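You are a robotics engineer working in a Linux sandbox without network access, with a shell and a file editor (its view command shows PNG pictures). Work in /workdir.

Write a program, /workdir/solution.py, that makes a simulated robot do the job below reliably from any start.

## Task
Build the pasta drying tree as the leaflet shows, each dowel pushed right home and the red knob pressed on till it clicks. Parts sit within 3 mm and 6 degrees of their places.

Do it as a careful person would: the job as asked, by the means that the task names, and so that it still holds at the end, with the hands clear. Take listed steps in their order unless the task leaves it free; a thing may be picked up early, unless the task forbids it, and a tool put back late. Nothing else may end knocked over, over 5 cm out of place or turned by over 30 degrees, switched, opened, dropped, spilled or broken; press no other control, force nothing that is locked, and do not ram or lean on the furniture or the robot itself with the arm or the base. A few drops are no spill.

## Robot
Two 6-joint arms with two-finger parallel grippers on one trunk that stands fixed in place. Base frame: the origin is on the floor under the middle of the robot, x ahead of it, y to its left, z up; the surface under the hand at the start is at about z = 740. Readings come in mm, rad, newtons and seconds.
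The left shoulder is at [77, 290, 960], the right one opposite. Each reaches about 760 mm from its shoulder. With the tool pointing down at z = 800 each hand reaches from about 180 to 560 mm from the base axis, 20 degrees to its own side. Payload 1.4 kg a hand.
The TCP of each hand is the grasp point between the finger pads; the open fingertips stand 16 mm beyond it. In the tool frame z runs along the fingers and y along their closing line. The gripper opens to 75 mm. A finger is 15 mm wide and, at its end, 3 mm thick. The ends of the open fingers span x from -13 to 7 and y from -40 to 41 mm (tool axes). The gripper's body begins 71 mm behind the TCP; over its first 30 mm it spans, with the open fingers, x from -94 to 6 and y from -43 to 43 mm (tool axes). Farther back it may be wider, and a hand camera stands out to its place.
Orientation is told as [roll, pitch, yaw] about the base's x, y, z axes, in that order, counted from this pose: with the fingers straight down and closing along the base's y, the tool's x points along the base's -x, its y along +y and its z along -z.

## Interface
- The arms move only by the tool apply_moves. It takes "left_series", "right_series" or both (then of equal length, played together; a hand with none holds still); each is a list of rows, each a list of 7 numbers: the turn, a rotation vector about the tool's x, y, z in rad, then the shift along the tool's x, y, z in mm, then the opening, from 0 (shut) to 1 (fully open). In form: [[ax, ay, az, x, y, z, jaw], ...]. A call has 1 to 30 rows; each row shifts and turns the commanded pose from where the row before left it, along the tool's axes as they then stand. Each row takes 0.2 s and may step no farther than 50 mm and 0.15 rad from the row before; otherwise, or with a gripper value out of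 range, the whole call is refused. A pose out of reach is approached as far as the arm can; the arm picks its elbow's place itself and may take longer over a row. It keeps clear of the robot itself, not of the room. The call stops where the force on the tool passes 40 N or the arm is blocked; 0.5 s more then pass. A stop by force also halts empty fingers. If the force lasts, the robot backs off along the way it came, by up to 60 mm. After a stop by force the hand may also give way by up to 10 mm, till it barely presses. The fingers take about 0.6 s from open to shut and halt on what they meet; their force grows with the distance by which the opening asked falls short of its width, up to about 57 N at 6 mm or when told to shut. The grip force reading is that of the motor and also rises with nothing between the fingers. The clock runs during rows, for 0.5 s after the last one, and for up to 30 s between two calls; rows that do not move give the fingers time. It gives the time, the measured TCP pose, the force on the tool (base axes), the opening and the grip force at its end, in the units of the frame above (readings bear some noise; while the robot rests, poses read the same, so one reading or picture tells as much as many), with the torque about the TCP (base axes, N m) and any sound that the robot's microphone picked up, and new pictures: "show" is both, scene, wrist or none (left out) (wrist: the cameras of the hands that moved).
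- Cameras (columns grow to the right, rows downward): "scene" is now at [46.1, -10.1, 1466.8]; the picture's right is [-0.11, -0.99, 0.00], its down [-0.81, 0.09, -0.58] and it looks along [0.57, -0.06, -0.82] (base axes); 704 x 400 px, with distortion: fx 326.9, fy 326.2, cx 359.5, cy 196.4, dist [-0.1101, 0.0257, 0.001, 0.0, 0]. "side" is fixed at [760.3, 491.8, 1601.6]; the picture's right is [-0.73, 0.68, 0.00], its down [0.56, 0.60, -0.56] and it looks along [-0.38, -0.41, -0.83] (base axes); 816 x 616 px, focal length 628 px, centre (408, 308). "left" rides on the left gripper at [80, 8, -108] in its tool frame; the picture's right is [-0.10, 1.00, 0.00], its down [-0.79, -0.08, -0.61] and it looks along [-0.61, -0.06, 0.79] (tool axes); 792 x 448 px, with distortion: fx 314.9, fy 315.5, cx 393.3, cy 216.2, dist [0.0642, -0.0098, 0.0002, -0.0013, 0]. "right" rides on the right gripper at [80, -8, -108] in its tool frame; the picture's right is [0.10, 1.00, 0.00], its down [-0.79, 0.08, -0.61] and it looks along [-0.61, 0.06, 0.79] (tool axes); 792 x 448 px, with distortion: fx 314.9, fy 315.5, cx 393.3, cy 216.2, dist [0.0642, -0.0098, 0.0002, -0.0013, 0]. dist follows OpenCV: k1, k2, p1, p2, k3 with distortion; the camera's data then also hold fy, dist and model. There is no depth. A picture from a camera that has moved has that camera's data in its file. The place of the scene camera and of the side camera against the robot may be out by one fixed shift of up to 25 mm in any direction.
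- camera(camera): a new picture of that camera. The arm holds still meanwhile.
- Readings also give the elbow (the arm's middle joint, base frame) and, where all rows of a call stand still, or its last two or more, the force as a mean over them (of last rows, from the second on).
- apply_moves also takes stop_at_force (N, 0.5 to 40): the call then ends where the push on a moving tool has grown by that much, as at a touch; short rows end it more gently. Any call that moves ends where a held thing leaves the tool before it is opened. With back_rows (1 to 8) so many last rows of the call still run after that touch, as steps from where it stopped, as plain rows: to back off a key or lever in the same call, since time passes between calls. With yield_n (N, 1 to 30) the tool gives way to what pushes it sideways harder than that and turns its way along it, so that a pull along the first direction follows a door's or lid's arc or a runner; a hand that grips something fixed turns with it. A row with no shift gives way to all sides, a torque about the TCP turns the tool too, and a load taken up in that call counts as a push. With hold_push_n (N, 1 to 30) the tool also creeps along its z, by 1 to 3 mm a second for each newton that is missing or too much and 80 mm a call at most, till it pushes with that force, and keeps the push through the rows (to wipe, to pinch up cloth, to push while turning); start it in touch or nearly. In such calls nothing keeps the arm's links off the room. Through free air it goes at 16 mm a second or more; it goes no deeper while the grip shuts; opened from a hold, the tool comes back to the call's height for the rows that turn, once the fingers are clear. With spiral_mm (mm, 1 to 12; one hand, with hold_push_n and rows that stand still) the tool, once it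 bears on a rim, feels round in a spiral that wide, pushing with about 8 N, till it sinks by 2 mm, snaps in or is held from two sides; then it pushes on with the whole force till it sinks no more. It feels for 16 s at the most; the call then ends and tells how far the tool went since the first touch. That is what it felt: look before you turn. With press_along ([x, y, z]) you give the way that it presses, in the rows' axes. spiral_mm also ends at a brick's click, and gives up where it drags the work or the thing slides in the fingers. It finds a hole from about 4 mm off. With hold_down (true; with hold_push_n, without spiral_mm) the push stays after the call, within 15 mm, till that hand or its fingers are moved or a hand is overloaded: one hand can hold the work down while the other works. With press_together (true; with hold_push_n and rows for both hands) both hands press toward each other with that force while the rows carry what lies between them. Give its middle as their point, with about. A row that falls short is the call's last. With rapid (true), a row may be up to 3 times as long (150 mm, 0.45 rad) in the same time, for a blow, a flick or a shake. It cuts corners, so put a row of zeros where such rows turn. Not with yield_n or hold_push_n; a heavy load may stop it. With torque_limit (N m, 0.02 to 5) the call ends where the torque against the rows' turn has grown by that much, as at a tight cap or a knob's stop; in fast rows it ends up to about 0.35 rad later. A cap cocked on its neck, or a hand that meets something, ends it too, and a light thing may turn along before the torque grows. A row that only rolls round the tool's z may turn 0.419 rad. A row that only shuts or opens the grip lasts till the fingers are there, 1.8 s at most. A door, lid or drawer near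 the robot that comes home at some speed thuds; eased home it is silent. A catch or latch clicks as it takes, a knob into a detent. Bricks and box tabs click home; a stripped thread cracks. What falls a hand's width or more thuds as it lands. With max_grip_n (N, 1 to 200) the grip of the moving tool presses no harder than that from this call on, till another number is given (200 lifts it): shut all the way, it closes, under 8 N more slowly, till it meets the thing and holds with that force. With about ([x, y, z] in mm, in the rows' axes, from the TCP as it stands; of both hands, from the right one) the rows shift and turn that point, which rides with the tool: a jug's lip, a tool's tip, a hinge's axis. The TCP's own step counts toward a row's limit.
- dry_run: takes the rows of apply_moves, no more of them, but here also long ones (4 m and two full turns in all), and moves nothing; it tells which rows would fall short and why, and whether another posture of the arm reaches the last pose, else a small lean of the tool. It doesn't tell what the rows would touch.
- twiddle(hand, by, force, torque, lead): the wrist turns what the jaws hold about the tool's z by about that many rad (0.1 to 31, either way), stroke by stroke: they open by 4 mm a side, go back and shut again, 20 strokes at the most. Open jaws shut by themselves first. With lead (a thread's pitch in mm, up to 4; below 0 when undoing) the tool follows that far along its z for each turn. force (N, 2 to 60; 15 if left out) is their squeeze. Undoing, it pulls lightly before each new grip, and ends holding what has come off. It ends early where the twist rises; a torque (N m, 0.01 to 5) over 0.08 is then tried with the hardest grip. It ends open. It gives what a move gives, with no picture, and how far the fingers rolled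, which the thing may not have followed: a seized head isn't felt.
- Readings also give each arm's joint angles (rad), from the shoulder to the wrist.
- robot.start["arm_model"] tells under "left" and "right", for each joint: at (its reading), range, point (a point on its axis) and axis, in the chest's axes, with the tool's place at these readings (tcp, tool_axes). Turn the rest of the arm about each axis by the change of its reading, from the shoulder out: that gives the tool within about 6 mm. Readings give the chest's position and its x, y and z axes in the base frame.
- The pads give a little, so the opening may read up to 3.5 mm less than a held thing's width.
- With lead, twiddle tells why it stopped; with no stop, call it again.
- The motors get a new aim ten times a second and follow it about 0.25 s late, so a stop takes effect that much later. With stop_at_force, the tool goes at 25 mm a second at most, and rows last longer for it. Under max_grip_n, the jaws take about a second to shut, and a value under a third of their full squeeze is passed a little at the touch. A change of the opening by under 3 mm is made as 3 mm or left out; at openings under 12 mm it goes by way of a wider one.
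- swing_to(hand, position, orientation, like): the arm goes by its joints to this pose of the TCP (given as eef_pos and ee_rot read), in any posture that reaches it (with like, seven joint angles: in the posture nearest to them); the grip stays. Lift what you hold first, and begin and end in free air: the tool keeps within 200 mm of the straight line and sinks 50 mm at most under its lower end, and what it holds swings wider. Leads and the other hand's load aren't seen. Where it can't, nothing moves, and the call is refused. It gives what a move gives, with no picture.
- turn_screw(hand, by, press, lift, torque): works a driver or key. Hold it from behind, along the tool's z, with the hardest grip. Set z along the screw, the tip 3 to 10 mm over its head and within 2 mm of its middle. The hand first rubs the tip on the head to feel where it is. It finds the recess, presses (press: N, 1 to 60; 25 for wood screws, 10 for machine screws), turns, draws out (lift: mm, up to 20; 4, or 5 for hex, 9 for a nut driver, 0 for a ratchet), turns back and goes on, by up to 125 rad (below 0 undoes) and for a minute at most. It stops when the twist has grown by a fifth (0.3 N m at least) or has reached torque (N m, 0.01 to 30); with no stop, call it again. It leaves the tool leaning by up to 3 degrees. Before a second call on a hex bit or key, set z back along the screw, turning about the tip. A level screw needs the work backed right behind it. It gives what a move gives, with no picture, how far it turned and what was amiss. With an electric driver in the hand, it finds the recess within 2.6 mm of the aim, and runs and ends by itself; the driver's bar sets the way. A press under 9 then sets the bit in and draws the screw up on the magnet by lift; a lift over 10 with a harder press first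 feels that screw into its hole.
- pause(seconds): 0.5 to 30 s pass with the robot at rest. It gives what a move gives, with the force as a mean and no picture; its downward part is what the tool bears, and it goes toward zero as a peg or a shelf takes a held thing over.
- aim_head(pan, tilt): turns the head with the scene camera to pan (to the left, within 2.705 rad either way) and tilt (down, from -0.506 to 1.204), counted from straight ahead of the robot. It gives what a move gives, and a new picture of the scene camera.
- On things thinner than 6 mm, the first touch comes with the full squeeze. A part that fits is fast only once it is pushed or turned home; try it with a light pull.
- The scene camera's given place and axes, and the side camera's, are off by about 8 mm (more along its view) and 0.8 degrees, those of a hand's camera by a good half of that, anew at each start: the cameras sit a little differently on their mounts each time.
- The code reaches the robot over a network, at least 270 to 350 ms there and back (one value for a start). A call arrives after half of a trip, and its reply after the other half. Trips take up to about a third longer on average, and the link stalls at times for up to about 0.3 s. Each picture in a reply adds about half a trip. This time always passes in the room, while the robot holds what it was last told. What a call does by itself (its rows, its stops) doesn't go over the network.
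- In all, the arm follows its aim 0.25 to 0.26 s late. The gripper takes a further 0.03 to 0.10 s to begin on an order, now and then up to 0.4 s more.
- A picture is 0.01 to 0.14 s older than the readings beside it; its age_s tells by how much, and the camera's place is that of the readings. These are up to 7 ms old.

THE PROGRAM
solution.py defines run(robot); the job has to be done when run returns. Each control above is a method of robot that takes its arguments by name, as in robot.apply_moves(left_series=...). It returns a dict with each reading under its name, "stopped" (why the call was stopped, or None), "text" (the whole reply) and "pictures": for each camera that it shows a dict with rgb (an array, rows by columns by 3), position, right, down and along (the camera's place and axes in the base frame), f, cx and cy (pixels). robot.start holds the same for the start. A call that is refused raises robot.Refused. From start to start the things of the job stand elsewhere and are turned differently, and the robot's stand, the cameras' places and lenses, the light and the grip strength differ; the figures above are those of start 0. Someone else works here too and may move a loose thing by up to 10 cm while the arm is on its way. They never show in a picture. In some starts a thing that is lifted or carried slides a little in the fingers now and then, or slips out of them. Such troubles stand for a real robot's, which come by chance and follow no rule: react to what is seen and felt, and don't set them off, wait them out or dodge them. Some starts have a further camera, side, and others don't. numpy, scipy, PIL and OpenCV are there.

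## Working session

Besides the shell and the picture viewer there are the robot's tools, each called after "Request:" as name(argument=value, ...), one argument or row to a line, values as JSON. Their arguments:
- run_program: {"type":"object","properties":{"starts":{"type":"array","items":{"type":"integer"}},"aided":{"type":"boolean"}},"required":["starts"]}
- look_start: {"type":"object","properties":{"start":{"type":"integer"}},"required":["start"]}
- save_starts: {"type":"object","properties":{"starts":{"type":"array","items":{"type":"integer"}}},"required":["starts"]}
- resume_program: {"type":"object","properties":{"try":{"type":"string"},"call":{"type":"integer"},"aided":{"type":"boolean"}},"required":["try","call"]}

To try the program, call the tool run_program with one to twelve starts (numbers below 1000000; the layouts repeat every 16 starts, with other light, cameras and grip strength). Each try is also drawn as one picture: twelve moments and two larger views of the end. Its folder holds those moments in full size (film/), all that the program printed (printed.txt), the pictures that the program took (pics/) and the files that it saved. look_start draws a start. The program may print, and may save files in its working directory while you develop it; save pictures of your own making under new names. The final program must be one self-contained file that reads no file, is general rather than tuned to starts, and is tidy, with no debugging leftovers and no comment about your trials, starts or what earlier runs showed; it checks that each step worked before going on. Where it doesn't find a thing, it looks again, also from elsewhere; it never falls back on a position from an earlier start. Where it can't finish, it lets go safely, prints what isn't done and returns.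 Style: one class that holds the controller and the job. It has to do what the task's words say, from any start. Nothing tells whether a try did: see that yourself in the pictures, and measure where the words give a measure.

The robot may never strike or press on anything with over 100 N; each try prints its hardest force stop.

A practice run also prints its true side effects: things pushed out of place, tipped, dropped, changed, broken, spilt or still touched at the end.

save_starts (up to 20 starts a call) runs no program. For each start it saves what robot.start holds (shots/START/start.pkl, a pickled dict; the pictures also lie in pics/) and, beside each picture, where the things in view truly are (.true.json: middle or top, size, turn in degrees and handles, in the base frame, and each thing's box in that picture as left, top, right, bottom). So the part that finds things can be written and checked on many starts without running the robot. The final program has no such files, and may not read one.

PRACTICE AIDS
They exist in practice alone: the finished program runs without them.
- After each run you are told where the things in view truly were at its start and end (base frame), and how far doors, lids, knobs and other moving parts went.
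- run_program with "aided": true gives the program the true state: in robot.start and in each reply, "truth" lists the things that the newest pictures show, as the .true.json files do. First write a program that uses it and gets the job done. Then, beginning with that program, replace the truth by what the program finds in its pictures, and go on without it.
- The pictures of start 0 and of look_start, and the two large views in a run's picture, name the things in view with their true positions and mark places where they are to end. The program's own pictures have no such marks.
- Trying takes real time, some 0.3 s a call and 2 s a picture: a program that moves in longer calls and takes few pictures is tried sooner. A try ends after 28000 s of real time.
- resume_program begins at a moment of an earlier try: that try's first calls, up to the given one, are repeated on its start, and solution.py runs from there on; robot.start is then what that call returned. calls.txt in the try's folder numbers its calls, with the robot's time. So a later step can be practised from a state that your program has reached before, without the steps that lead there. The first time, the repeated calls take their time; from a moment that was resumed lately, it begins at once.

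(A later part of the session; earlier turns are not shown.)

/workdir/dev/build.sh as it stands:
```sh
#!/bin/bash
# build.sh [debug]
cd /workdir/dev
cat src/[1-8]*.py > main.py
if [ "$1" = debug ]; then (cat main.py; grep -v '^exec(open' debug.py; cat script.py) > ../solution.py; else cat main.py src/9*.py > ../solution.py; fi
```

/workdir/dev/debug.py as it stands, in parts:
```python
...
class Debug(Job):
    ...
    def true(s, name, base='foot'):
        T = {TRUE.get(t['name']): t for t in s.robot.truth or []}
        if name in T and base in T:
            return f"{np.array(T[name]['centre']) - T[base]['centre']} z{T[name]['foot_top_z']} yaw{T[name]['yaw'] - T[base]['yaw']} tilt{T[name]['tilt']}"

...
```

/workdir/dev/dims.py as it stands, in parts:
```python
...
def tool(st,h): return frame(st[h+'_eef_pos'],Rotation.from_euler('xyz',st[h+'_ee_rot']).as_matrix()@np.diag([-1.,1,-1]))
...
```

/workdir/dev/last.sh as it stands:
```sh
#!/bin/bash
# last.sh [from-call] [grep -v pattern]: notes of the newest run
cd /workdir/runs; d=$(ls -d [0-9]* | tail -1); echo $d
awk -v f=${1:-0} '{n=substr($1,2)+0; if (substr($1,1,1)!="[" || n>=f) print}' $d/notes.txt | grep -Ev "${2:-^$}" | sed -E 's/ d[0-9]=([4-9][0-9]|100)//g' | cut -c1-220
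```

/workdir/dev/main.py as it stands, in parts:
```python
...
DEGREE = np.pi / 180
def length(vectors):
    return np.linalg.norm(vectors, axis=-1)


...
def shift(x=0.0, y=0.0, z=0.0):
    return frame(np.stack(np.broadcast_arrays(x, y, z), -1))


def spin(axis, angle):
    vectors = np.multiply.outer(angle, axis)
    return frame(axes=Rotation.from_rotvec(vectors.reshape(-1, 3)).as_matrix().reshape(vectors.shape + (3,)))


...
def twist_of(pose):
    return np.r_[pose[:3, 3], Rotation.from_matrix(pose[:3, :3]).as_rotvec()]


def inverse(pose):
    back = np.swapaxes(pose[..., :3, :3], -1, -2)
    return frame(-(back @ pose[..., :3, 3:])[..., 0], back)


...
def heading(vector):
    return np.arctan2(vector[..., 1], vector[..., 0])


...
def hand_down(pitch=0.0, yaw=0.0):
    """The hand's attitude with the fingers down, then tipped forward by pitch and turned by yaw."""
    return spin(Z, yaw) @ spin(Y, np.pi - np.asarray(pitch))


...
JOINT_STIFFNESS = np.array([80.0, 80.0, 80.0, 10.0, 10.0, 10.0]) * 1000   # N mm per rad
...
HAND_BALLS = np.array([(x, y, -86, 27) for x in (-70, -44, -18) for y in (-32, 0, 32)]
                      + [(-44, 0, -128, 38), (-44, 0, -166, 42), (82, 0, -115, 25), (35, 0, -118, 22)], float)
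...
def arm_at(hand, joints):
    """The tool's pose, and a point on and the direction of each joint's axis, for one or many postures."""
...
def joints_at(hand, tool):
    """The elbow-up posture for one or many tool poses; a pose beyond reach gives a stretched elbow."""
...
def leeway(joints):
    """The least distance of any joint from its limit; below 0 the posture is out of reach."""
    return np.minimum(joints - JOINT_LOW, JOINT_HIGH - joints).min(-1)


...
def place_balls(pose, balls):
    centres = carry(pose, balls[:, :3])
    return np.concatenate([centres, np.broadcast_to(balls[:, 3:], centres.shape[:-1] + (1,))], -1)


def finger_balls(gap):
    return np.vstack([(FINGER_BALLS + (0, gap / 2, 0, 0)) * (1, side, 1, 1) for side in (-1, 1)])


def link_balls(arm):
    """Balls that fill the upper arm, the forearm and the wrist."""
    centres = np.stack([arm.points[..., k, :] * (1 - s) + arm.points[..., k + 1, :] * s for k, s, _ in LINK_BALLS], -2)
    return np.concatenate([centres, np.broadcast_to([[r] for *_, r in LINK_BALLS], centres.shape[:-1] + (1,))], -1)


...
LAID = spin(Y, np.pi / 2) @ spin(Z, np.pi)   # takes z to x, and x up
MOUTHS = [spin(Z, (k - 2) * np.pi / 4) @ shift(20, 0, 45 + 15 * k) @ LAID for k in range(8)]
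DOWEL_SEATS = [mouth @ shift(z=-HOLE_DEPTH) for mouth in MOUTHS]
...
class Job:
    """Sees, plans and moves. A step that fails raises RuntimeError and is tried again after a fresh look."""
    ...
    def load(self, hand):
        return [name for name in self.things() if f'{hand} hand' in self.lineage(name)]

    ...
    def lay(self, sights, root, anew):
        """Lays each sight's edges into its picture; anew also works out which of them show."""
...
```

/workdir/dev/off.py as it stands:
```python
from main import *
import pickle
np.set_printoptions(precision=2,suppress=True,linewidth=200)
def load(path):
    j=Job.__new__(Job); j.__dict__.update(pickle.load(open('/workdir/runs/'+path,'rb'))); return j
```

```bash
cd /workdir; ls pics shots | head -60; cd dev; ./last.sh 250 | tail -70
```

```text
pics:

shots:
0
1
10
11
12
13
14
15
2
3
4
5
6
7
8
9
023_start7
[251 428s] see l 
[251 428s] gap 8.7 [-0.71 -0.02  0.66  0.12  0.2  -0.04]
[251 428s] CHECKPOINT picked
[255 439s] see lr cross=43 drilled=68 foot=100 plain=97 
[258 442s] see lr cross=47 drilled=68 foot=93 knob=100 plain=96 
[258 442s] miss dowel 8 [ 0.86  1.3  -0.4 ] [ 0.6  -0.03 -0.16]
[261 446s] see lr cross=82 drilled=66 foot=99 plain=89 
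[261 446s] miss dowel 8 [0.89 0.97 0.54] [ 0.17 -0.17  0.12]
[264 449s] see lr cross=49 drilled=70 foot=98 plain=96 
[264 449s] miss dowel 8 [-0.98 -0.09  0.44] [0.32 0.35 0.15]
[267 452s] see lr cross=60 drilled=71 foot=94 plain=84 
[267 452s] miss dowel 8 [-0.4  -0.4   0.55] [0.04 0.1  0.23]
[270 456s] see lr cross=68 drilled=67 foot=97 plain=90 
[270 456s] miss dowel 8 [ 0.39 -0.45 27.06] [0.12 0.03 0.55]
[270 456s] CHECKPOINT entered
[273 459s] see lr cross=65 drilled=71 foot=98 plain=86 
[273 459s] miss dowel 8 [ 0.52 -0.31 25.02] [ 0.16 -0.1   0.34]
[273 459s] TRUE post [405.0, -12.0, 954.0] -173.0 0 [(array([-12., 106., -45.]), 96.0, 1, [903.0, 914.0])]
[273 459s] f 3 3.7934614812661556 -3.2668829868974445 [-0.02  0.   -0.01 -0.02  0.04 -0.  ] [ 0.01  0.01 -0.01 -0.05 -0.05  0.02] [15, 20]
[276 463s] see lr cross=57 drilled=93 foot=96 plain=87 
[276 463s] miss dowel 8 [ 0.45 -0.22 25.06] [ 0.27 -0.02  0.55]
[276 463s] TRUE post [405.0, -12.0, 954.0] -173.0 0 [(array([-12., 106., -45.]), 96.0, 0, [903.0, 914.0])]
[276 463s] f 6 6.237619169446513 -6.084069560271977 [-0.04  0.   -0.02 -0.06  0.08 -0.01] [ 0.02  0.01 -0.02 -0.1  -0.1   0.04] [31, 43]
[279 467s] see lr cross=57 drilled=92 foot=89 plain=87 
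[279 467s] miss dowel 8 [ 0.43 -0.19 24.97] [0.35 0.02 0.57]
[279 467s] TRUE post [406.0, -12.0, 954.0] -173.0 0 [(array([-13., 106., -45.]), 96.0, 0, [904.0, 914.0])]
[279 467s] f 9 10.679748672248753 -10.811073562956489 [-0.05  0.   -0.02 -0.09  0.12 -0.  ] [ 0.04  0.01 -0.02 -0.15 -0.15  0.07] [44, 66]
[282 471s] see lr cross=51 drilled=93 foot=96 plain=91 
[282 471s] miss dowel 8 [ 0.27 -0.08 23.86] [ 0.41 -0.14  0.44]
[282 471s] TRUE post [406.0, -13.0, 954.0] -173.0 0 [(array([-13., 106., -45.]), 96.0, 1, [903.0, 914.0])]
[282 471s] f 12 12.430736854876026 -11.961660773540164 [-0.06  0.   -0.03 -0.11  0.17  0.  ] [ 0.05  0.   -0.03 -0.19 -0.21  0.09] [57, 88]
[285 474s] see lr cross=85 drilled=94 foot=98 plain=94 
[285 474s] miss dowel 8 [ 0.25  0.   19.37] [-0.   -0.14  0.05]
[285 474s] TRUE post [406.0, -12.0, 954.0] -173.0 0 [(array([-11., 100., -45.]), 96.0, 1, [903.0, 914.0])]
[285 474s] f 14 14.157018192043 -14.755192062604152 [-0.06  0.   -0.03 -0.12  0.19 -0.  ] [ 0.06  0.   -0.03 -0.22 -0.24  0.1 ] [64, 103]
[288 478s] see lr cross=81 drilled=87 foot=97 knob=100 plain=91 
[288 478s] miss dowel 8 [ 0.31  0.25 12.76] [-0.15 -0.28 -0.11]
[288 478s] TRUE post [406.0, -11.0, 954.0] -172.0 0 [(array([-10.,  93., -46.]), 96.0, 2, [902.0, 915.0])]
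[288 478s] f 16 14.302603058288213 -16.09237947544597 [-0.06 -0.   -0.03 -0.13  0.22  0.  ] [ 0.07  0.   -0.04 -0.25 -0.27  0.13] [72, 117]
[291 481s] see lr cross=82 drilled=89 foot=96 knob=98 plain=71 
[291 481s] miss dowel 8 [0.31 0.56 6.31] [ 0.   -0.33 -0.02]
[291 481s] TRUE post [406.0, -11.0, 954.0] -172.0 1 [(array([ -9.,  87., -46.]), 96.0, 1, [902.0, 915.0])]
[291 481s] f 18 16.104085391890415 -17.072021059102955 [-0.07 -0.   -0.04 -0.16  0.24  0.  ] [ 0.08 -0.   -0.04 -0.28 -0.31  0.14] [82, 133]
[294 485s] see lr cross=79 drilled=89 foot=90 knob=95 plain=82 
[294 485s] miss dowel 8 [0.18 0.56 2.5 ] [ 0.29 -0.12  0.17]
[294 485s] TRUE post [406.0, -11.0, 954.0] -172.0 1 [(array([ -9.,  83., -46.]), 96.0, 1, [902.0, 915.0])]
[294 485s] f 20 21.292866222292055 -19.725294659569077 [-0.09  0.   -0.05 -0.19  0.26  0.01] [ 0.09 -0.   -0.05 -0.31 -0.34  0.15] [94, 147]
[297 488s] see lr cross=74 drilled=90 foot=92 knob=92 plain=86 
[297 488s] miss dowel 8 [0.1  0.67 2.26] [0.34 0.05 0.45]
[297 488s] TRUE post [407.0, -12.0, 954.0] -172.0 1 [(array([-10.,  83., -45.]), 96.0, 1, [903.0, 915.0])]
[297 488s] f 22 23.788195124847334 -21.78040596356345 [-0.1   0.   -0.05 -0.23  0.29  0.  ] [ 0.1  -0.   -0.05 -0.34 -0.38  0.17] [107, 163]
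[298 491s] TEXT ["left joints allow a turn about the tool's z of: [0.873, -3.316]", "right joints allow a turn about the tool's z of: [1.571, -2.618]", 'stops so far: 1', 'stopped in row 3 (left hand): the arm was blocke
[298 491s] Traceback (most recent call last):
  File "solution.py", line 1368, in run
    push(j, name, seat)
    ~~~~^^^^^^^^^^^^^^^
  File "solution.py", line 1377, in push
    r = j.send({h: j.paced(h, (j.posture(h, goals[h]) + j.trim[h] + j.bearing(h, home[:3, 3], sign * f * axis))[None], 8) for h, sign in (('left', -1), ('right', 1))})
  File "solution.py", line 986, in send
    raise RuntimeError(f'a move was stopped: {reply["stopped"]}')
RuntimeError: a move was stopped: stopped in row 3 (left hand): the arm was blocked (arm near the other arm); the commanded pose is now the measured one
```

View /workdir/start0/pics/000_side.png

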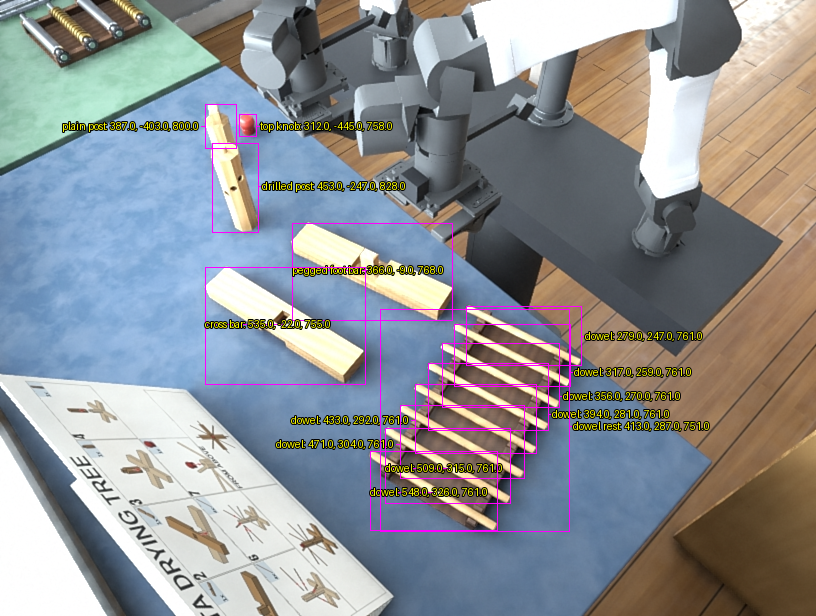

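```bash
cd /workdir; ls shots/7 shots/7/pics; python3 -c "
import json
d=json.load(open('shots/7/pics/000_scene.true.json'))
print(type(d)); print(json.dumps(d)[:1800])
"; ls -l --time-style=full-iso runs/011_start7 | awk '{print $7,$9}' | sort | sed -n '2p;$p'; tail -2 runs/011_start7/calls.txt | cut -c1-200; ls runs/011_start7/pics | wc -l; python3 -c "import matplotlib; print(matplotlib.__version__)"
```

```text
shots/7:
pics
start.pkl

shots/7/pics:
000_left.json
000_left.png
000_left.true.json
000_right.json
000_right.png
000_right.true.json
000_scene.json
000_scene.png
000_scene.true.json
000_side.json
000_side.png
000_side.true.json
<class 'dict'>
{"time_s": 0.0, "things": [{"name": "pegged foot bar", "centre": [445.0, 172.0, 768.0], "size": [280.0, 50.0, 56.0], "yaw": -161.0, "tilt": 0, "foot_top_z": [740.0, 796.0], "box": [339, 71, 365, 172]}, {"name": "cross bar", "centre": [511.0, -222.0, 755.0], "size": [50.0, 280.0, 30.0], "yaw": -117.0, "tilt": 0, "foot_top_z": [740.0, 770.0], "box": [467, 91, 547, 179]}, {"name": "plain post", "centre": [289.0, 24.0, 800.0], "size": [40.0, 40.0, 121.0], "yaw": -126.0, "tilt": 0, "foot_top_z": [740.0, 861.0], "box": [386, 163, 408, 199]}, {"name": "drilled post", "centre": [236.0, -247.0, 828.0], "size": [40.0, 40.0, 177.0], "yaw": -137.0, "tilt": 0, "foot_top_z": [740.0, 917.0], "box": [495, 210, 554, 250]}, {"name": "dowel", "centre": [233.0, 371.0, 761.0], "size": [190.0, 10.0, 10.0], "yaw": -94.0, "tilt": 0, "foot_top_z": [756.0, 766.0], "box": [211, 159, 283, 187]}, {"name": "dowel", "centre": [272.0, 368.0, 761.0], "size": [190.0, 10.0, 10.0], "yaw": -94.0, "tilt": 0, "foot_top_z": [756.0, 766.0], "box": [219, 145, 291, 173]}, {"name": "dowel", "centre": [312.0, 366.0, 761.0], "size": [190.0, 10.0, 10.0], "yaw": -94.0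, "tilt": 0, "foot_top_z": [756.0, 766.0], "box": [226, 132, 297, 158]}, {"name": "dowel", "centre": [352.0, 363.0, 761.0], "size": [190.0, 10.0, 10.0], "yaw": -94.0, "tilt": 0, "foot_top_z": [756.0, 766.0], "box": [234, 119, 304, 144]}, {"name": "dowel", "centre": [392.0, 360.0, 761.0], "size": [190.0, 10.0, 10.0], "yaw": -94.0, "tilt": 0, "foot_top_z": [756.0, 766.0], "box": [241, 107, 309, 131]}, {"name": "dowel", "centre": [432.0, 358.0, 761.0], "size": [190.0, 10.0, 10.0], "yaw": -94.0, "tilt": 0, "foot_top_z": [756.0, 766.0], "box": [248, 95, 316, 118]}, {"name": "dowel", "centre": [472.0, 355.0, 761.0], "size": [190.0, 10.0, 10.0], "yaw": -94.0, "
00:00:00.000000000 calls.txt
18:25:58.028831886 film
175 318.0 s camera
176 318.6 s camera
130Traceback (most recent call last):
  File "<string>", line 1, in <module>
    import matplotlib; print(matplotlib.__version__)
    ^^^^^^^^^^^^^^^^^
ModuleNotFoundError: No module named 'matplotlib'
```

```bash
cd /workdir/dev; cat > lay.py <<'E'
import json,glob,numpy as np
def truth(s):
    T=[]
    for f in sorted(glob.glob(f'/workdir/shots/{s}/pics/*.true.json')):
        for t in json.load(open(f))['things']:
            if not any(u['name']==t['name'] and u['centre']==t['centre'] for u in T): T.append(t)
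    return T
if __name__=='__main__':
    import cv2
    W=np.full((4*330,4*480,3),255,np.uint8)
    for s in range(16):
        im=np.full((330,480,3),255,np.uint8); k=0.36
        P=lambda x,y:(int(240-y*k),int(325-(x-50)*k))
        for y in (300,-300): cv2.circle(im,P(60,y),20,(0,0,0),1)
        cv2.circle(im,P(410,-30),int(145*k),(0,180,0),1)
        for t in truth(s):
            a=np.radians(t['yaw']); R=np.array([[np.cos(a),-np.sin(a)],[np.sin(a),np.cos(a)]]); h=np.array(t['size'][:2])/2
            c=[P(*(t['centre'][:2]+R@(h*q))) for q in ((1,1),(1,-1),(-1,-1),(-1,1))]
            cv2.polylines(im,[np.array(c)],True,(200,0,0),1)
            if t['name']!='dowel': cv2.putText(im,t['name'][:5],P(*t['centre'][:2]),0,0.4,(0,0,200),1)
        cv2.putText(im,str(s),(5,20),0,0.7,(0,0,0),2); cv2.rectangle(im,(0,0),(479,329),(0,0,0),1)
        W[s//4*330:s//4*330+330,s%4*480:s%4*480+480]=im
    cv2.imwrite('/tmp/lay.png',W)
    print({t['name'] for s in range(16) for t in truth(s)})
E
python3 lay.py; ls -ld --time-style=full-iso ../runs/0[12]* | awk '{print $7,$9}'
```

```text
{'cross bar', 'pegged foot bar', 'plain post', 'dowel', 'top knob', 'dowel rest', 'leaflet', 'drilled post'}
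18:19:37.828815850 ../runs/010_start7
18:25:58.044831887 ../runs/011_start7
18:48:49.584889736 ../runs/012_start7
18:52:52.820899995 ../runs/013_start7
18:58:25.204914015 ../runs/014_start7
19:03:41.972927376 ../runs/015_start7
19:10:35.888944834 ../runs/016_start7
19:18:50.484965695 ../runs/017_start7
19:27:23.220987321 ../runs/018_start7
19:33:34.085002964 ../runs/019_start7
19:48:58.833041968 ../runs/020_start7
19:59:57.997069771 ../runs/021_start7
20:12:22.057101154 ../runs/022_start7
20:22:17.149126254 ../runs/023_start7
```

View /tmp/lay.png

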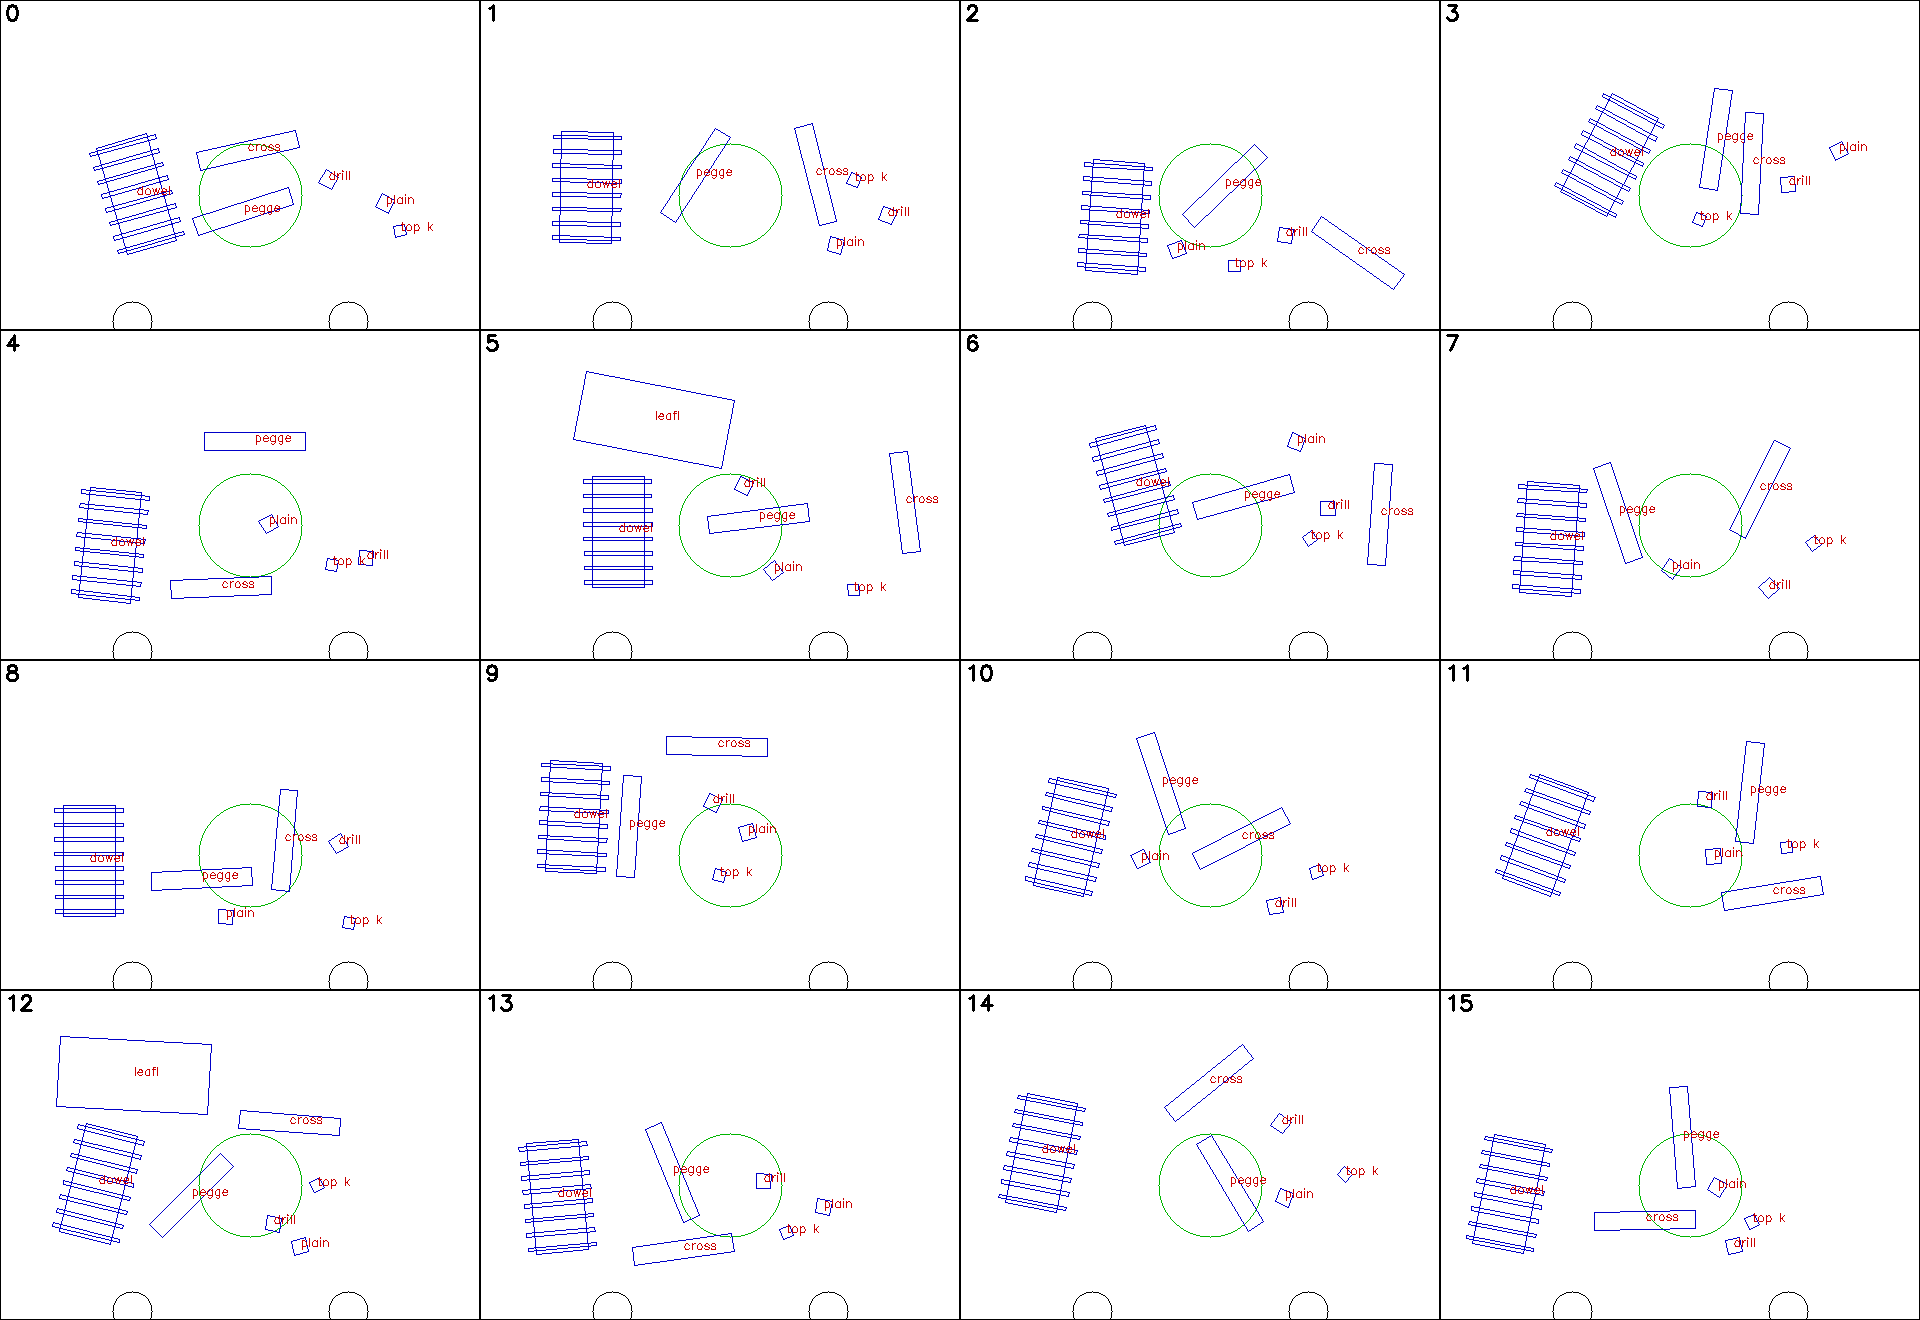

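```bash
cd /workdir/dev; cat > pair.py <<'E'
from off import *
def bearing(hand,q,point,force):
    arm=arm_at(hand,q); return np.einsum('...ij,j->...i',np.cross(arm.axes,point-arm.points),force)/JOINT_STIFFNESS
def body(hand,q,gap):
    arm=arm_at(hand,q); return np.concatenate([place_balls(arm.tool,np.vstack([finger_balls(gap),HAND_BALLS])),link_balls(arm)],-2)
def tree(W,A,hole): return shift(*W,865)@spin(Z,A*DEGREE-heading(MOUTHS[hole][:3,2]))
def holder(W,A,hole,yaw,pitch,dz):
    return shift(*W,865+MOUTHS[hole][2,3]+dz)@hand_down(pitch*DEGREE,(A+yaw)*DEGREE)@shift(z=-5)
def pusher(W,A,hole,place,pitch,sp):
    return tree(W,A,hole)@DOWEL_SEATS[hole]@spin(Z,sp*DEGREE)@inverse(LAID)@shift(z=2)@shift(x=place)@hand_down(pitch*DEGREE,np.pi)@shift(z=-5)
if __name__=='__main__':
  W=(410,-40)
  for hole in (0,7):
    for A in (75,90,105,120):
        print('hole',hole,'A',A)
        P=tree(W,A,hole)@DOWEL_SEATS[hole]; F=25*P[:3,2]
        for yaw,pitch,dz in ((-90,44,-32),(-90,60,-32),(-45,44,0),(-45,60,0),(-45,75,0),(0,44,0),(0,60,0),(0,70,0)):
            q=joints_at('right',holder(W,A,hole,yaw,pitch,dz)); d=bearing('right',q,P[:3,3],F)
            mv=arm_at('right',q+d).tool[:3,3]-arm_at('right',q).tool[:3,3]
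            print('  hold',yaw,pitch,'lee %.2f %.2f'%(leeway(q),leeway(q+d)),q[3:],d,mv.round(),'ang %.2f'%length(twist_of(inverse(arm_at('right',q).tool)@arm_at('right',q+d).tool)[3:]))
        for place,pitch,sp in ((135,30,0),(135,45,0),(135,60,0),(135,45,25),(135,45,-25)):
            q=joints_at('left',pusher(W,A,hole,place,pitch,sp)); d=bearing('left',q,P[:3,3],-F)
            mv=arm_at('left',q+d).tool[:3,3]-arm_at('left',q).tool[:3,3]
            print('  push',pitch,sp,'lee %.2f %.2f'%(leeway(q),leeway(q+d)),q[3:],d,mv.round(),'ang %.2f'%length(twist_of(inverse(arm_at('left',q).tool)@arm_at('left',q+d).tool)[3:]))
E
./build.sh debug; python3 pair.py
```

```text
hole 0 A 75
  hold -90 44 lee 0.64 0.86 [0.48 0.66 0.93] [ 0.08 -0.01 -0.08 -0.42 -0.22  0.05] [ 19. 141.  80.] ang 0.60
  hold -90 60 lee 0.38 0.63 [0.14 0.92 0.87] [ 0.08 -0.01 -0.08 -0.35 -0.25  0.04] [  2. 134.  69.] ang 0.57
  hold -45 44 lee 0.85 0.93 [0.15 0.1  0.1 ] [ 0.08 -0.01 -0.08 -0.42 -0.27  0.08] [  5. 121. 114.] ang 0.61
  hold -45 60 lee 0.54 0.62 [-0.36  0.14  0.08] [ 0.08 -0.01 -0.08 -0.33 -0.28  0.08] [-17. 104. 109.] ang 0.56
  hold -45 75 lee 0.31 0.37 [-0.92  0.17  0.05] [ 0.08 -0.01 -0.08 -0.22 -0.3   0.08] [-34.  91.  87.] ang 0.50
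  hold 0 44 lee 0.77 0.54 [ 0.39 -0.53 -0.65] [ 0.08 -0.01 -0.06 -0.37 -0.23  0.  ] [16. 95. 91.] ang 0.54
  hold 0 60 lee 0.56 0.39 [-0.05 -0.74 -0.56] [ 0.08 -0.01 -0.06 -0.27 -0.16 -0.  ] [ 2. 66. 76.] ang 0.42
  hold 0 70 lee 0.43 0.33 [-0.41 -0.87 -0.44] [ 0.08 -0.01 -0.06 -0.2  -0.11 -0.  ] [-4. 51. 60.] ang 0.33
  push 30 0 lee 0.33 0.36 [1.17 0.52 1.39] [-0.13 -0.   -0.01 -0.1   0.42  0.  ] [ -49. -114.   40.] ang 0.48
  push 45 0 lee 0.37 0.13 [1.13 0.78 1.49] [-0.13 -0.   -0.   -0.03  0.38 -0.  ] [-50. -95.  45.] ang 0.42
  push 60 0 lee 0.25 -0.06 [1.15 1.05 1.62] [-0.13  0.    0.    0.01  0.31 -0.  ] [-44. -78.  43.] ang 0.33
  push 45 25 lee -0.53 -0.50 [2.03 0.81 1.5 ] [-0.13 -0.   -0.   -0.03  0.37  0.01] [ -33. -100.   38.] ang 0.35
  push 45 -25 lee 0.51 0.16 [0.43 0.75 1.49] [-0.13 -0.   -0.01 -0.04  0.38  0.  ] [-66. -88.  42.] ang 0.47
hole 0 A 90
  hold -90 44 lee 0.79 1.00 [0.25 0.51 0.62] [ 0.11 -0.01 -0.07 -0.32 -0.3   0.05] [-14. 138.  70.] ang 0.56
  hold -90 60 lee 0.58 0.75 [-0.22  0.72  0.53] [ 0.11 -0.01 -0.07 -0.27 -0.34  0.04] [-27. 134.  67.] ang 0.57
  hold -45 44 lee 0.86 0.84 [ 0.15 -0.13 -0.13] [ 0.11 -0.01 -0.05 -0.29 -0.34  0.08] [-28. 114.  82.] ang 0.54
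  hold -45 60 lee 0.54 0.60 [-0.35 -0.18 -0.1 ] [ 0.11 -0.01 -0.05 -0.22 -0.32  0.08] [-44.  95.  75.] ang 0.50
  hold -45 75 lee 0.32 0.37 [-0.91 -0.22 -0.06] [ 0.11 -0.01 -0.05 -0.14 -0.31  0.08] [-57.  81.  56.] ang 0.46
  hold 0 44 lee 0.63 0.31 [ 0.63 -0.67 -0.97] [ 0.11 -0.01 -0.04 -0.25 -0.32  0.  ] [-18.  96.  65.] ang 0.48
  hold 0 60 lee 0.36 0.11 [ 0.32 -0.94 -0.92] [ 0.11 -0.01 -0.03 -0.17 -0.25  0.  ] [-27.  69.  53.] ang 0.38
  hold 0 70 lee 0.20 0.01 [ 0.03 -1.1  -0.81] [ 0.11 -0.   -0.03 -0.12 -0.18 -0.  ] [-31.  54.  40.] ang 0.31
  push 30 0 lee 0.61 0.46 [0.89 0.47 1.06] [-0.11 -0.01 -0.04 -0.27  0.38  0.  ] [  -8. -117.   58.] ang 0.53
  push 45 0 lee 0.57 0.23 [0.7  0.73 1.1 ] [-0.11 -0.01 -0.03 -0.19  0.34 -0.  ] [-18. -91.  58.] ang 0.46
  push 60 0 lee 0.31 0.03 [0.48 0.99 1.09] [-0.11 -0.   -0.02 -0.12  0.28 -0.  ] [-27. -68.  49.] ang 0.37
  push 45 25 lee 0.19 0.08 [1.31 0.87 1.15] [-0.11 -0.   -0.02 -0.16  0.35 -0.  ] [ -9. -89.  46.] ang 0.41
  push 45 -25 lee 0.68 0.40 [0.13 0.55 1.12] [-0.11 -0.01 -0.04 -0.2   0.35  0.  ] [-32. -93.  66.] ang 0.50
hole 0 A 105
  hold -90 44 lee 0.83 0.87 [0.09 0.32 0.35] [ 0.13 -0.01 -0.04 -0.2  -0.35  0.05] [-45. 122.  47.] ang 0.51
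  hold -90 60 lee 0.55 0.59 [-0.42  0.45  0.28] [ 0.13 -0.01 -0.05 -0.17 -0.37  0.04] [-54. 119.  48.] ang 0.54
  hold -45 44 lee 0.91 0.58 [ 0.23 -0.34 -0.38] [ 0.13 -0.   -0.03 -0.15 -0.38  0.08] [-62.  97.  50.] ang 0.49
  hold -45 60 lee 0.61 0.46 [-0.26 -0.48 -0.31] [ 0.13 -0.   -0.02 -0.09 -0.35  0.08] [-73.  78.  41.] ang 0.47
  hold -45 75 lee 0.39 0.39 [-0.83 -0.59 -0.18] [ 0.13 -0.   -0.02 -0.05 -0.33  0.08] [-81.  64.  25.] ang 0.45
  hold 0 44 lee 0.55 0.17 [ 0.95 -0.75 -1.32] [ 0.13 -0.   -0.02 -0.1  -0.37 -0.  ] [-49.  92.  48.] ang 0.44
  hold 0 60 lee 0.26 -0.05 [ 0.87 -1.04 -1.4 ] [ 0.13 -0.   -0.01 -0.04 -0.31 -0.  ] [-47.  71.  45.] ang 0.35
  hold 0 70 lee 0.08 -0.17 [ 0.84 -1.22 -1.47] [ 0.13 -0.   -0.   -0.02 -0.25 -0.  ] [-44.  60.  39.] ang 0.29
  push 30 0 lee 0.82 0.65 [0.68 0.36 0.72] [-0.08 -0.01 -0.07 -0.42  0.28 -0.  ] [  35. -115.   88.] ang 0.60
  push 45 0 lee 0.72 0.47 [0.38 0.58 0.71] [-0.08 -0.01 -0.06 -0.34  0.25  0.  ] [ 20. -87.  86.] ang 0.52
  push 60 0 lee 0.50 0.31 [-0.    0.8   0.64] [-0.08 -0.01 -0.05 -0.25  0.19  0.  ] [  5. -59.  70.] ang 0.40
  push 45 25 lee 0.44 0.19 [0.79 0.86 0.71] [-0.08 -0.01 -0.05 -0.29  0.25 -0.  ] [ 23. -73.  57.] ang 0.45
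  push 45 -25 lee 0.50 0.58 [-0.03  0.25  0.8 ] [-0.08 -0.01 -0.07 -0.35  0.28  0.  ] [  2. -97. 107.] ang 0.56
hole 0 A 120
  hold -90 44 lee 0.78 0.80 [0.02 0.1  0.1 ] [ 0.14 -0.   -0.01 -0.06 -0.37  0.05] [-75.  97.  20.] ang 0.47
  hold -90 60 lee 0.49 0.50 [-0.51  0.14  0.08] [ 0.14 -0.   -0.02 -0.05 -0.39  0.04] [-80.  95.  19.] ang 0.51
  hold -45 44 lee 0.77 0.36 [ 0.39 -0.53 -0.65] [ 0.14  0.    0.    0.02 -0.41  0.08] [-94.  76.  29.] ang 0.49
  hold -45 60 lee 0.56 0.18 [-0.05 -0.74 -0.56] [ 0.14  0.    0.01  0.05 -0.37  0.08] [-100.   60.   22.] ang 0.49
  hold -45 75 lee 0.38 0.05 [-0.63 -0.92 -0.36] [ 0.14  0.    0.02  0.05 -0.34  0.08] [-102.   47.    9.] ang 0.48
  hold 0 44 lee 0.19 0.14 [ 1.31 -0.76 -1.69] [ 0.14  0.    0.01  0.05 -0.38 -0.  ] [-71.  83.  40.] ang 0.39
  hold 0 60 lee 0.03 -0.06 [ 1.47 -1.02 -1.91] [ 0.14  0.    0.01  0.08 -0.29  0.  ] [-55.  70.  38.] ang 0.29
  hold 0 70 lee -0.20 -0.28 [ 1.7  -1.16 -2.14] [ 0.14  0.    0.01  0.09 -0.21 -0.  ] [-44.  62.  28.] ang 0.20
  push 30 0 lee 0.91 0.94 [0.55 0.2  0.37] [-0.04 -0.01 -0.09 -0.54  0.16 -0.  ] [  70. -108.  120.] ang 0.67
  push 45 0 lee 0.63 0.71 [0.18 0.33 0.35] [-0.04 -0.01 -0.09 -0.47  0.13  0.  ] [ 51. -80. 125.] ang 0.59
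  push 60 0 lee 0.36 0.44 [-0.26  0.46  0.29] [-0.04 -0.01 -0.08 -0.36  0.09  0.  ] [ 33. -53. 110.] ang 0.47
  push 45 25 lee 0.57 0.47 [0.36 0.73 0.27] [-0.04 -0.01 -0.08 -0.4   0.1  -0.  ] [ 59. -58.  82.] ang 0.51
  push 45 -25 lee 0.46 0.55 [-0.06 -0.11  0.49] [-0.04 -0.02 -0.09 -0.45  0.18  0.  ] [ 26. -95. 135.] ang 0.60
hole 7 A 75
  hold -90 44 lee 0.62 0.86 [0.88 0.66 0.93] [ 0.08  0.02 -0.05 -0.42 -0.22  0.05] [ 12. 132.  55.] ang 0.55
  hold -90 60 lee 0.38 0.63 [0.54 0.92 0.87] [ 0.08  0.02 -0.06 -0.35 -0.25  0.04] [ -4. 124.  45.] ang 0.53
  hold -45 44 lee 0.93 1.13 [0.57 0.1  0.1 ] [ 0.08  0.01 -0.05 -0.42 -0.27  0.08] [ -1. 116.  90.] ang 0.57
  hold -45 60 lee 0.82 0.87 [0.1  0.14 0.08] [ 0.08  0.01 -0.05 -0.33 -0.28  0.08] [-23.  98.  87.] ang 0.52
  hold -45 75 lee 0.53 0.58 [-0.38  0.17  0.05] [ 0.08  0.01 -0.05 -0.22 -0.3   0.08] [-41.  84.  69.] ang 0.46
  hold 0 44 lee 0.70 0.54 [ 0.8  -0.53 -0.65] [ 0.08  0.01 -0.04 -0.37 -0.23  0.  ] [10. 91. 72.] ang 0.50
  hold 0 60 lee 0.56 0.39 [ 0.37 -0.74 -0.56] [ 0.08  0.01 -0.04 -0.27 -0.16  0.  ] [-4. 63. 61.] ang 0.38
  hold 0 70 lee 0.43 0.33 [ 0.04 -0.87 -0.44] [ 0.08  0.01 -0.04 -0.2  -0.11 -0.  ] [-10.  48.  48.] ang 0.30
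  push 30 0 lee -0.16 -0.06 [1.66 0.52 1.39] [-0.13  0.   -0.01 -0.1   0.42  0.  ] [ -51. -113.   35.] ang 0.47
  push 45 0 lee -0.07 -0.04 [1.57 0.78 1.49] [-0.13  0.   -0.   -0.03  0.38  0.  ] [-51. -95.  44.] ang 0.42
  push 60 0 lee -0.06 -0.07 [1.56 1.05 1.62] [-0.13 -0.    0.    0.01  0.31  0.  ] [-44. -78.  43.] ang 0.33
  push 45 25 lee -0.70 -0.68 [2.2  0.81 1.5 ] [-0.13  0.   -0.   -0.02  0.29  0.05] [-30. -86.  27.] ang 0.29
  push 45 -25 lee 0.51 0.16 [0.84 0.75 1.49] [-0.13  0.   -0.   -0.04  0.38  0.  ] [-67. -88.  41.] ang 0.47
hole 7 A 90
  hold -90 44 lee 0.79 1.09 [0.65 0.51 0.62] [ 0.11  0.01 -0.04 -0.32 -0.3   0.05] [-20. 131.  51.] ang 0.53
  hold -90 60 lee 0.58 0.92 [0.22 0.72 0.53] [ 0.11  0.01 -0.05 -0.27 -0.34  0.04] [-33. 125.  48.] ang 0.54
  hold -45 44 lee 0.93 0.84 [ 0.57 -0.13 -0.13] [ 0.11  0.01 -0.04 -0.29 -0.34  0.08] [-33. 109.  66.] ang 0.52
  hold -45 60 lee 0.83 0.80 [ 0.11 -0.18 -0.1 ] [ 0.11  0.01 -0.04 -0.22 -0.32  0.08] [-49.  90.  61.] ang 0.48
  hold -45 75 lee 0.54 0.57 [-0.38 -0.22 -0.06] [ 0.11  0.01 -0.03 -0.14 -0.31  0.08] [-62.  76.  45.] ang 0.44
  hold 0 44 lee 0.46 0.31 [ 1.04 -0.67 -0.97] [ 0.11  0.01 -0.03 -0.25 -0.32  0.  ] [-23.  93.  53.] ang 0.47
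  hold 0 60 lee 0.36 0.11 [ 0.72 -0.94 -0.92] [ 0.11  0.01 -0.02 -0.17 -0.25  0.  ] [-31.  67.  45.] ang 0.37
  hold 0 70 lee 0.20 0.01 [ 0.44 -1.1  -0.81] [ 0.11  0.01 -0.02 -0.12 -0.18 -0.  ] [-34.  53.  34.] ang 0.30
  push 30 0 lee 0.19 0.45 [1.31 0.47 1.06] [-0.11  0.01 -0.03 -0.27  0.38  0.  ] [ -12. -114.   47.] ang 0.51
  push 45 0 lee 0.39 0.23 [1.11 0.73 1.1 ] [-0.11  0.01 -0.02 -0.19  0.34  0.  ] [-22. -90.  50.] ang 0.45
  push 60 0 lee 0.31 0.03 [0.89 0.99 1.09] [-0.11  0.   -0.02 -0.12  0.28 -0.  ] [-30. -67.  44.] ang 0.37
  push 45 25 lee -0.27 -0.11 [1.77 0.87 1.15] [-0.11  0.01 -0.01 -0.16  0.35 -0.  ] [-11. -88.  40.] ang 0.40
  push 45 -25 lee 0.75 0.40 [0.56 0.55 1.12] [-0.11  0.01 -0.03 -0.2   0.35  0.  ] [-37. -91.  57.] ang 0.49
hole 7 A 105
  hold -90 44 lee 0.98 1.15 [0.51 0.32 0.35] [ 0.13  0.01 -0.03 -0.2  -0.35  0.05] [-49. 117.  36.] ang 0.50
  hold -90 60 lee 0.78 0.81 [0.04 0.45 0.28] [ 0.13  0.01 -0.03 -0.17 -0.37  0.04] [-59. 114.  36.] ang 0.52
  hold -45 44 lee 0.86 0.58 [ 0.64 -0.34 -0.38] [ 0.13  0.   -0.02 -0.15 -0.38  0.08] [-65.  95.  43.] ang 0.49
  hold -45 60 lee 0.82 0.46 [ 0.19 -0.48 -0.31] [ 0.13  0.   -0.01 -0.09 -0.35  0.08] [-76.  76.  36.] ang 0.47
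  hold -45 75 lee 0.61 0.39 [-0.32 -0.59 -0.18] [ 0.13  0.   -0.01 -0.05 -0.33  0.08] [-83.  63.  22.] ang 0.45
  hold 0 44 lee 0.13 0.17 [ 1.37 -0.75 -1.32] [ 0.13  0.   -0.01 -0.1  -0.37  0.  ] [-51.  91.  44.] ang 0.43
  hold 0 60 lee 0.24 -0.05 [ 1.26 -1.04 -1.4 ] [ 0.13  0.   -0.   -0.04 -0.31  0.  ] [-48.  70.  43.] ang 0.35
  hold 0 70 lee 0.08 -0.17 [ 1.22 -1.22 -1.47] [ 0.13  0.   -0.   -0.02 -0.25  0.  ] [-44.  60.  38.] ang 0.29
  push 30 0 lee 0.41 0.65 [1.09 0.36 0.72] [-0.08  0.01 -0.04 -0.42  0.28  0.  ] [  29. -111.   68.] ang 0.57
  push 45 0 lee 0.70 0.47 [0.8  0.58 0.71] [-0.08  0.01 -0.04 -0.34  0.25 -0.  ] [ 13. -83.  70.] ang 0.49
  push 60 0 lee 0.50 0.31 [0.44 0.8  0.64] [-0.08  0.01 -0.04 -0.25  0.19  0.  ] [ -1. -57.  57.] ang 0.38
  push 45 25 lee 0.30 0.19 [1.2  0.86 0.71] [-0.08  0.01 -0.03 -0.29  0.25 -0.  ] [ 17. -70.  45.] ang 0.43
  push 45 -25 lee 0.84 0.77 [0.42 0.25 0.8 ] [-0.08  0.01 -0.05 -0.35  0.28  0.  ] [ -5. -92.  87.] ang 0.52
hole 7 A 120
  hold -90 44 lee 1.06 1.03 [0.44 0.1  0.1 ] [ 0.14  0.   -0.01 -0.06 -0.37  0.05] [-77.  95.  17.] ang 0.47
  hold -90 60 lee 0.72 0.73 [-0.03  0.14  0.08] [ 0.14  0.   -0.01 -0.05 -0.39  0.04] [-82.  93.  16.] ang 0.51
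  hold -45 44 lee 0.70 0.36 [ 0.8  -0.53 -0.65] [ 0.14 -0.    0.    0.02 -0.41  0.08] [-94.  77.  30.] ang 0.49
  hold -45 60 lee 0.56 0.18 [ 0.37 -0.74 -0.56] [ 0.14 -0.    0.01  0.05 -0.37  0.08] [-99.  60.  24.] ang 0.49
  hold -45 75 lee 0.38 0.05 [-0.17 -0.92 -0.36] [ 0.14 -0.    0.01  0.05 -0.34  0.08] [-100.   48.   12.] ang 0.48
  hold 0 44 lee -0.31 -0.36 [ 1.81 -0.76 -1.69] [ 0.14 -0.    0.    0.05 -0.38 -0.  ] [-70.  84.  42.] ang 0.39
  hold 0 60 lee -0.44 -0.52 [ 1.94 -1.02 -1.91] [ 0.14 -0.    0.01  0.08 -0.29  0.  ] [-54.  71.  41.] ang 0.29
  hold 0 70 lee -0.65 -0.74 [ 2.15 -1.16 -2.14] [ 0.14 -0.    0.01  0.09 -0.21  0.  ] [-42.  63.  32.] ang 0.20
  push 30 0 lee 0.54 0.94 [0.96 0.2  0.37] [-0.04  0.02 -0.06 -0.54  0.16  0.  ] [  64. -102.   93.] ang 0.62
  push 45 0 lee 0.89 0.84 [0.61 0.33 0.35] [-0.04  0.02 -0.06 -0.47  0.13 -0.  ] [ 44. -75. 100.] ang 0.53
  push 60 0 lee 0.68 0.73 [0.23 0.46 0.29] [-0.04  0.01 -0.05 -0.36  0.09  0.  ] [ 24. -49.  88.] ang 0.42
  push 45 25 lee 0.57 0.47 [0.78 0.73 0.27] [-0.04  0.01 -0.05 -0.4   0.1  -0.  ] [ 51. -54.  63.] ang 0.46
  push 45 -25 lee 0.79 0.85 [ 0.41 -0.11  0.49] [-0.04  0.02 -0.06 -0.45  0.18 -0.  ] [ 20. -89. 108.] ang 0.54
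```

```bash
cd /workdir/dev; cp script.py script_push.py; cat > script.py <<'E'
KEEP = False
def bearing(hand,q,point,force):
    arm=arm_at(hand,q); return np.einsum('...ij,j->...i',np.cross(arm.axes,point-arm.points),force)/JOINT_STIFFNESS
def tree(W,A,hole): return shift(*W,865)@spin(Z,A*DEGREE-heading(MOUTHS[hole][:3,2]))
def holder(W,A,hole,yaw,pitch,dz):
    return shift(*W,865+MOUTHS[hole][2,3]+dz)@hand_down(pitch*DEGREE,(A+yaw)*DEGREE)@shift(z=-5)
def pusher(W,A,hole,place,pitch,sp):
    return tree(W,A,hole)@DOWEL_SEATS[hole]@spin(Z,sp*DEGREE)@inverse(LAID)@shift(z=2)@shift(x=place)@hand_down(pitch*DEGREE,np.pi)@shift(z=-5)
def run(robot):
    j = Job(robot); out = []
    W = (410, -30); rng = np.random.default_rng(0)
    for n in range(150):
        hole = int(rng.choice([0, 3, 7])); A = rng.choice([75, 85, 95, 105]); yaw = rng.choice([-90, -45, 0]); pitch = rng.choice([36, 44, 52, 60, 68]); dz = rng.choice([-32, 32]) if yaw == -90 else rng.choice([-15, 0, 15])
        place = rng.choice([115, 135, 175]); pp = rng.choice([20, 30, 40, 50]); sp = rng.choice([-30, -15, 0, 15])
        P = tree(W, A, hole) @ DOWEL_SEATS[hole]
        q = {'right': joints_at('right', holder(W, A, hole, yaw, pitch, dz)), 'left': joints_at('left', pusher(W, A, hole, place, pp, sp))}
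        if min(map(leeway, q.values())) < 0.05: continue
        rows, Q = {}, {}
        for h, sign in (('left', -1), ('right', 1)):
            Q[h] = q[h] + np.outer(np.arange(0, 41, 2), bearing(h, q[h], P[:3, 3], sign * P[:3, 2]))
            tools = arm_at(h, np.vstack([j.aim[h], q[h] + (-0.25 * sign, 0, 0, 0, 0, 0), Q[h]])).tool
            rows[h + '_series'] = [[*s[3:], *s[:3], 0.1 if h == 'left' else 0.5] for s in (twist_of(t).tolist() for t in inverse(tools[:-1]) @ tools[1:])]
        try:
            text = robot.dry_run(**rows)['text']
        except Exception as e:
            text = 'EXC ' + str(e)
        out.append(dict(par=(hole, A, yaw, pitch, dz, place, pp, sp), Q=Q, text=text))
    pickle.dump(out, open('dry.pkl', 'wb'))
    print(out[0]['text'][:700])
E
./build.sh debug
```

```text
(no output)
```

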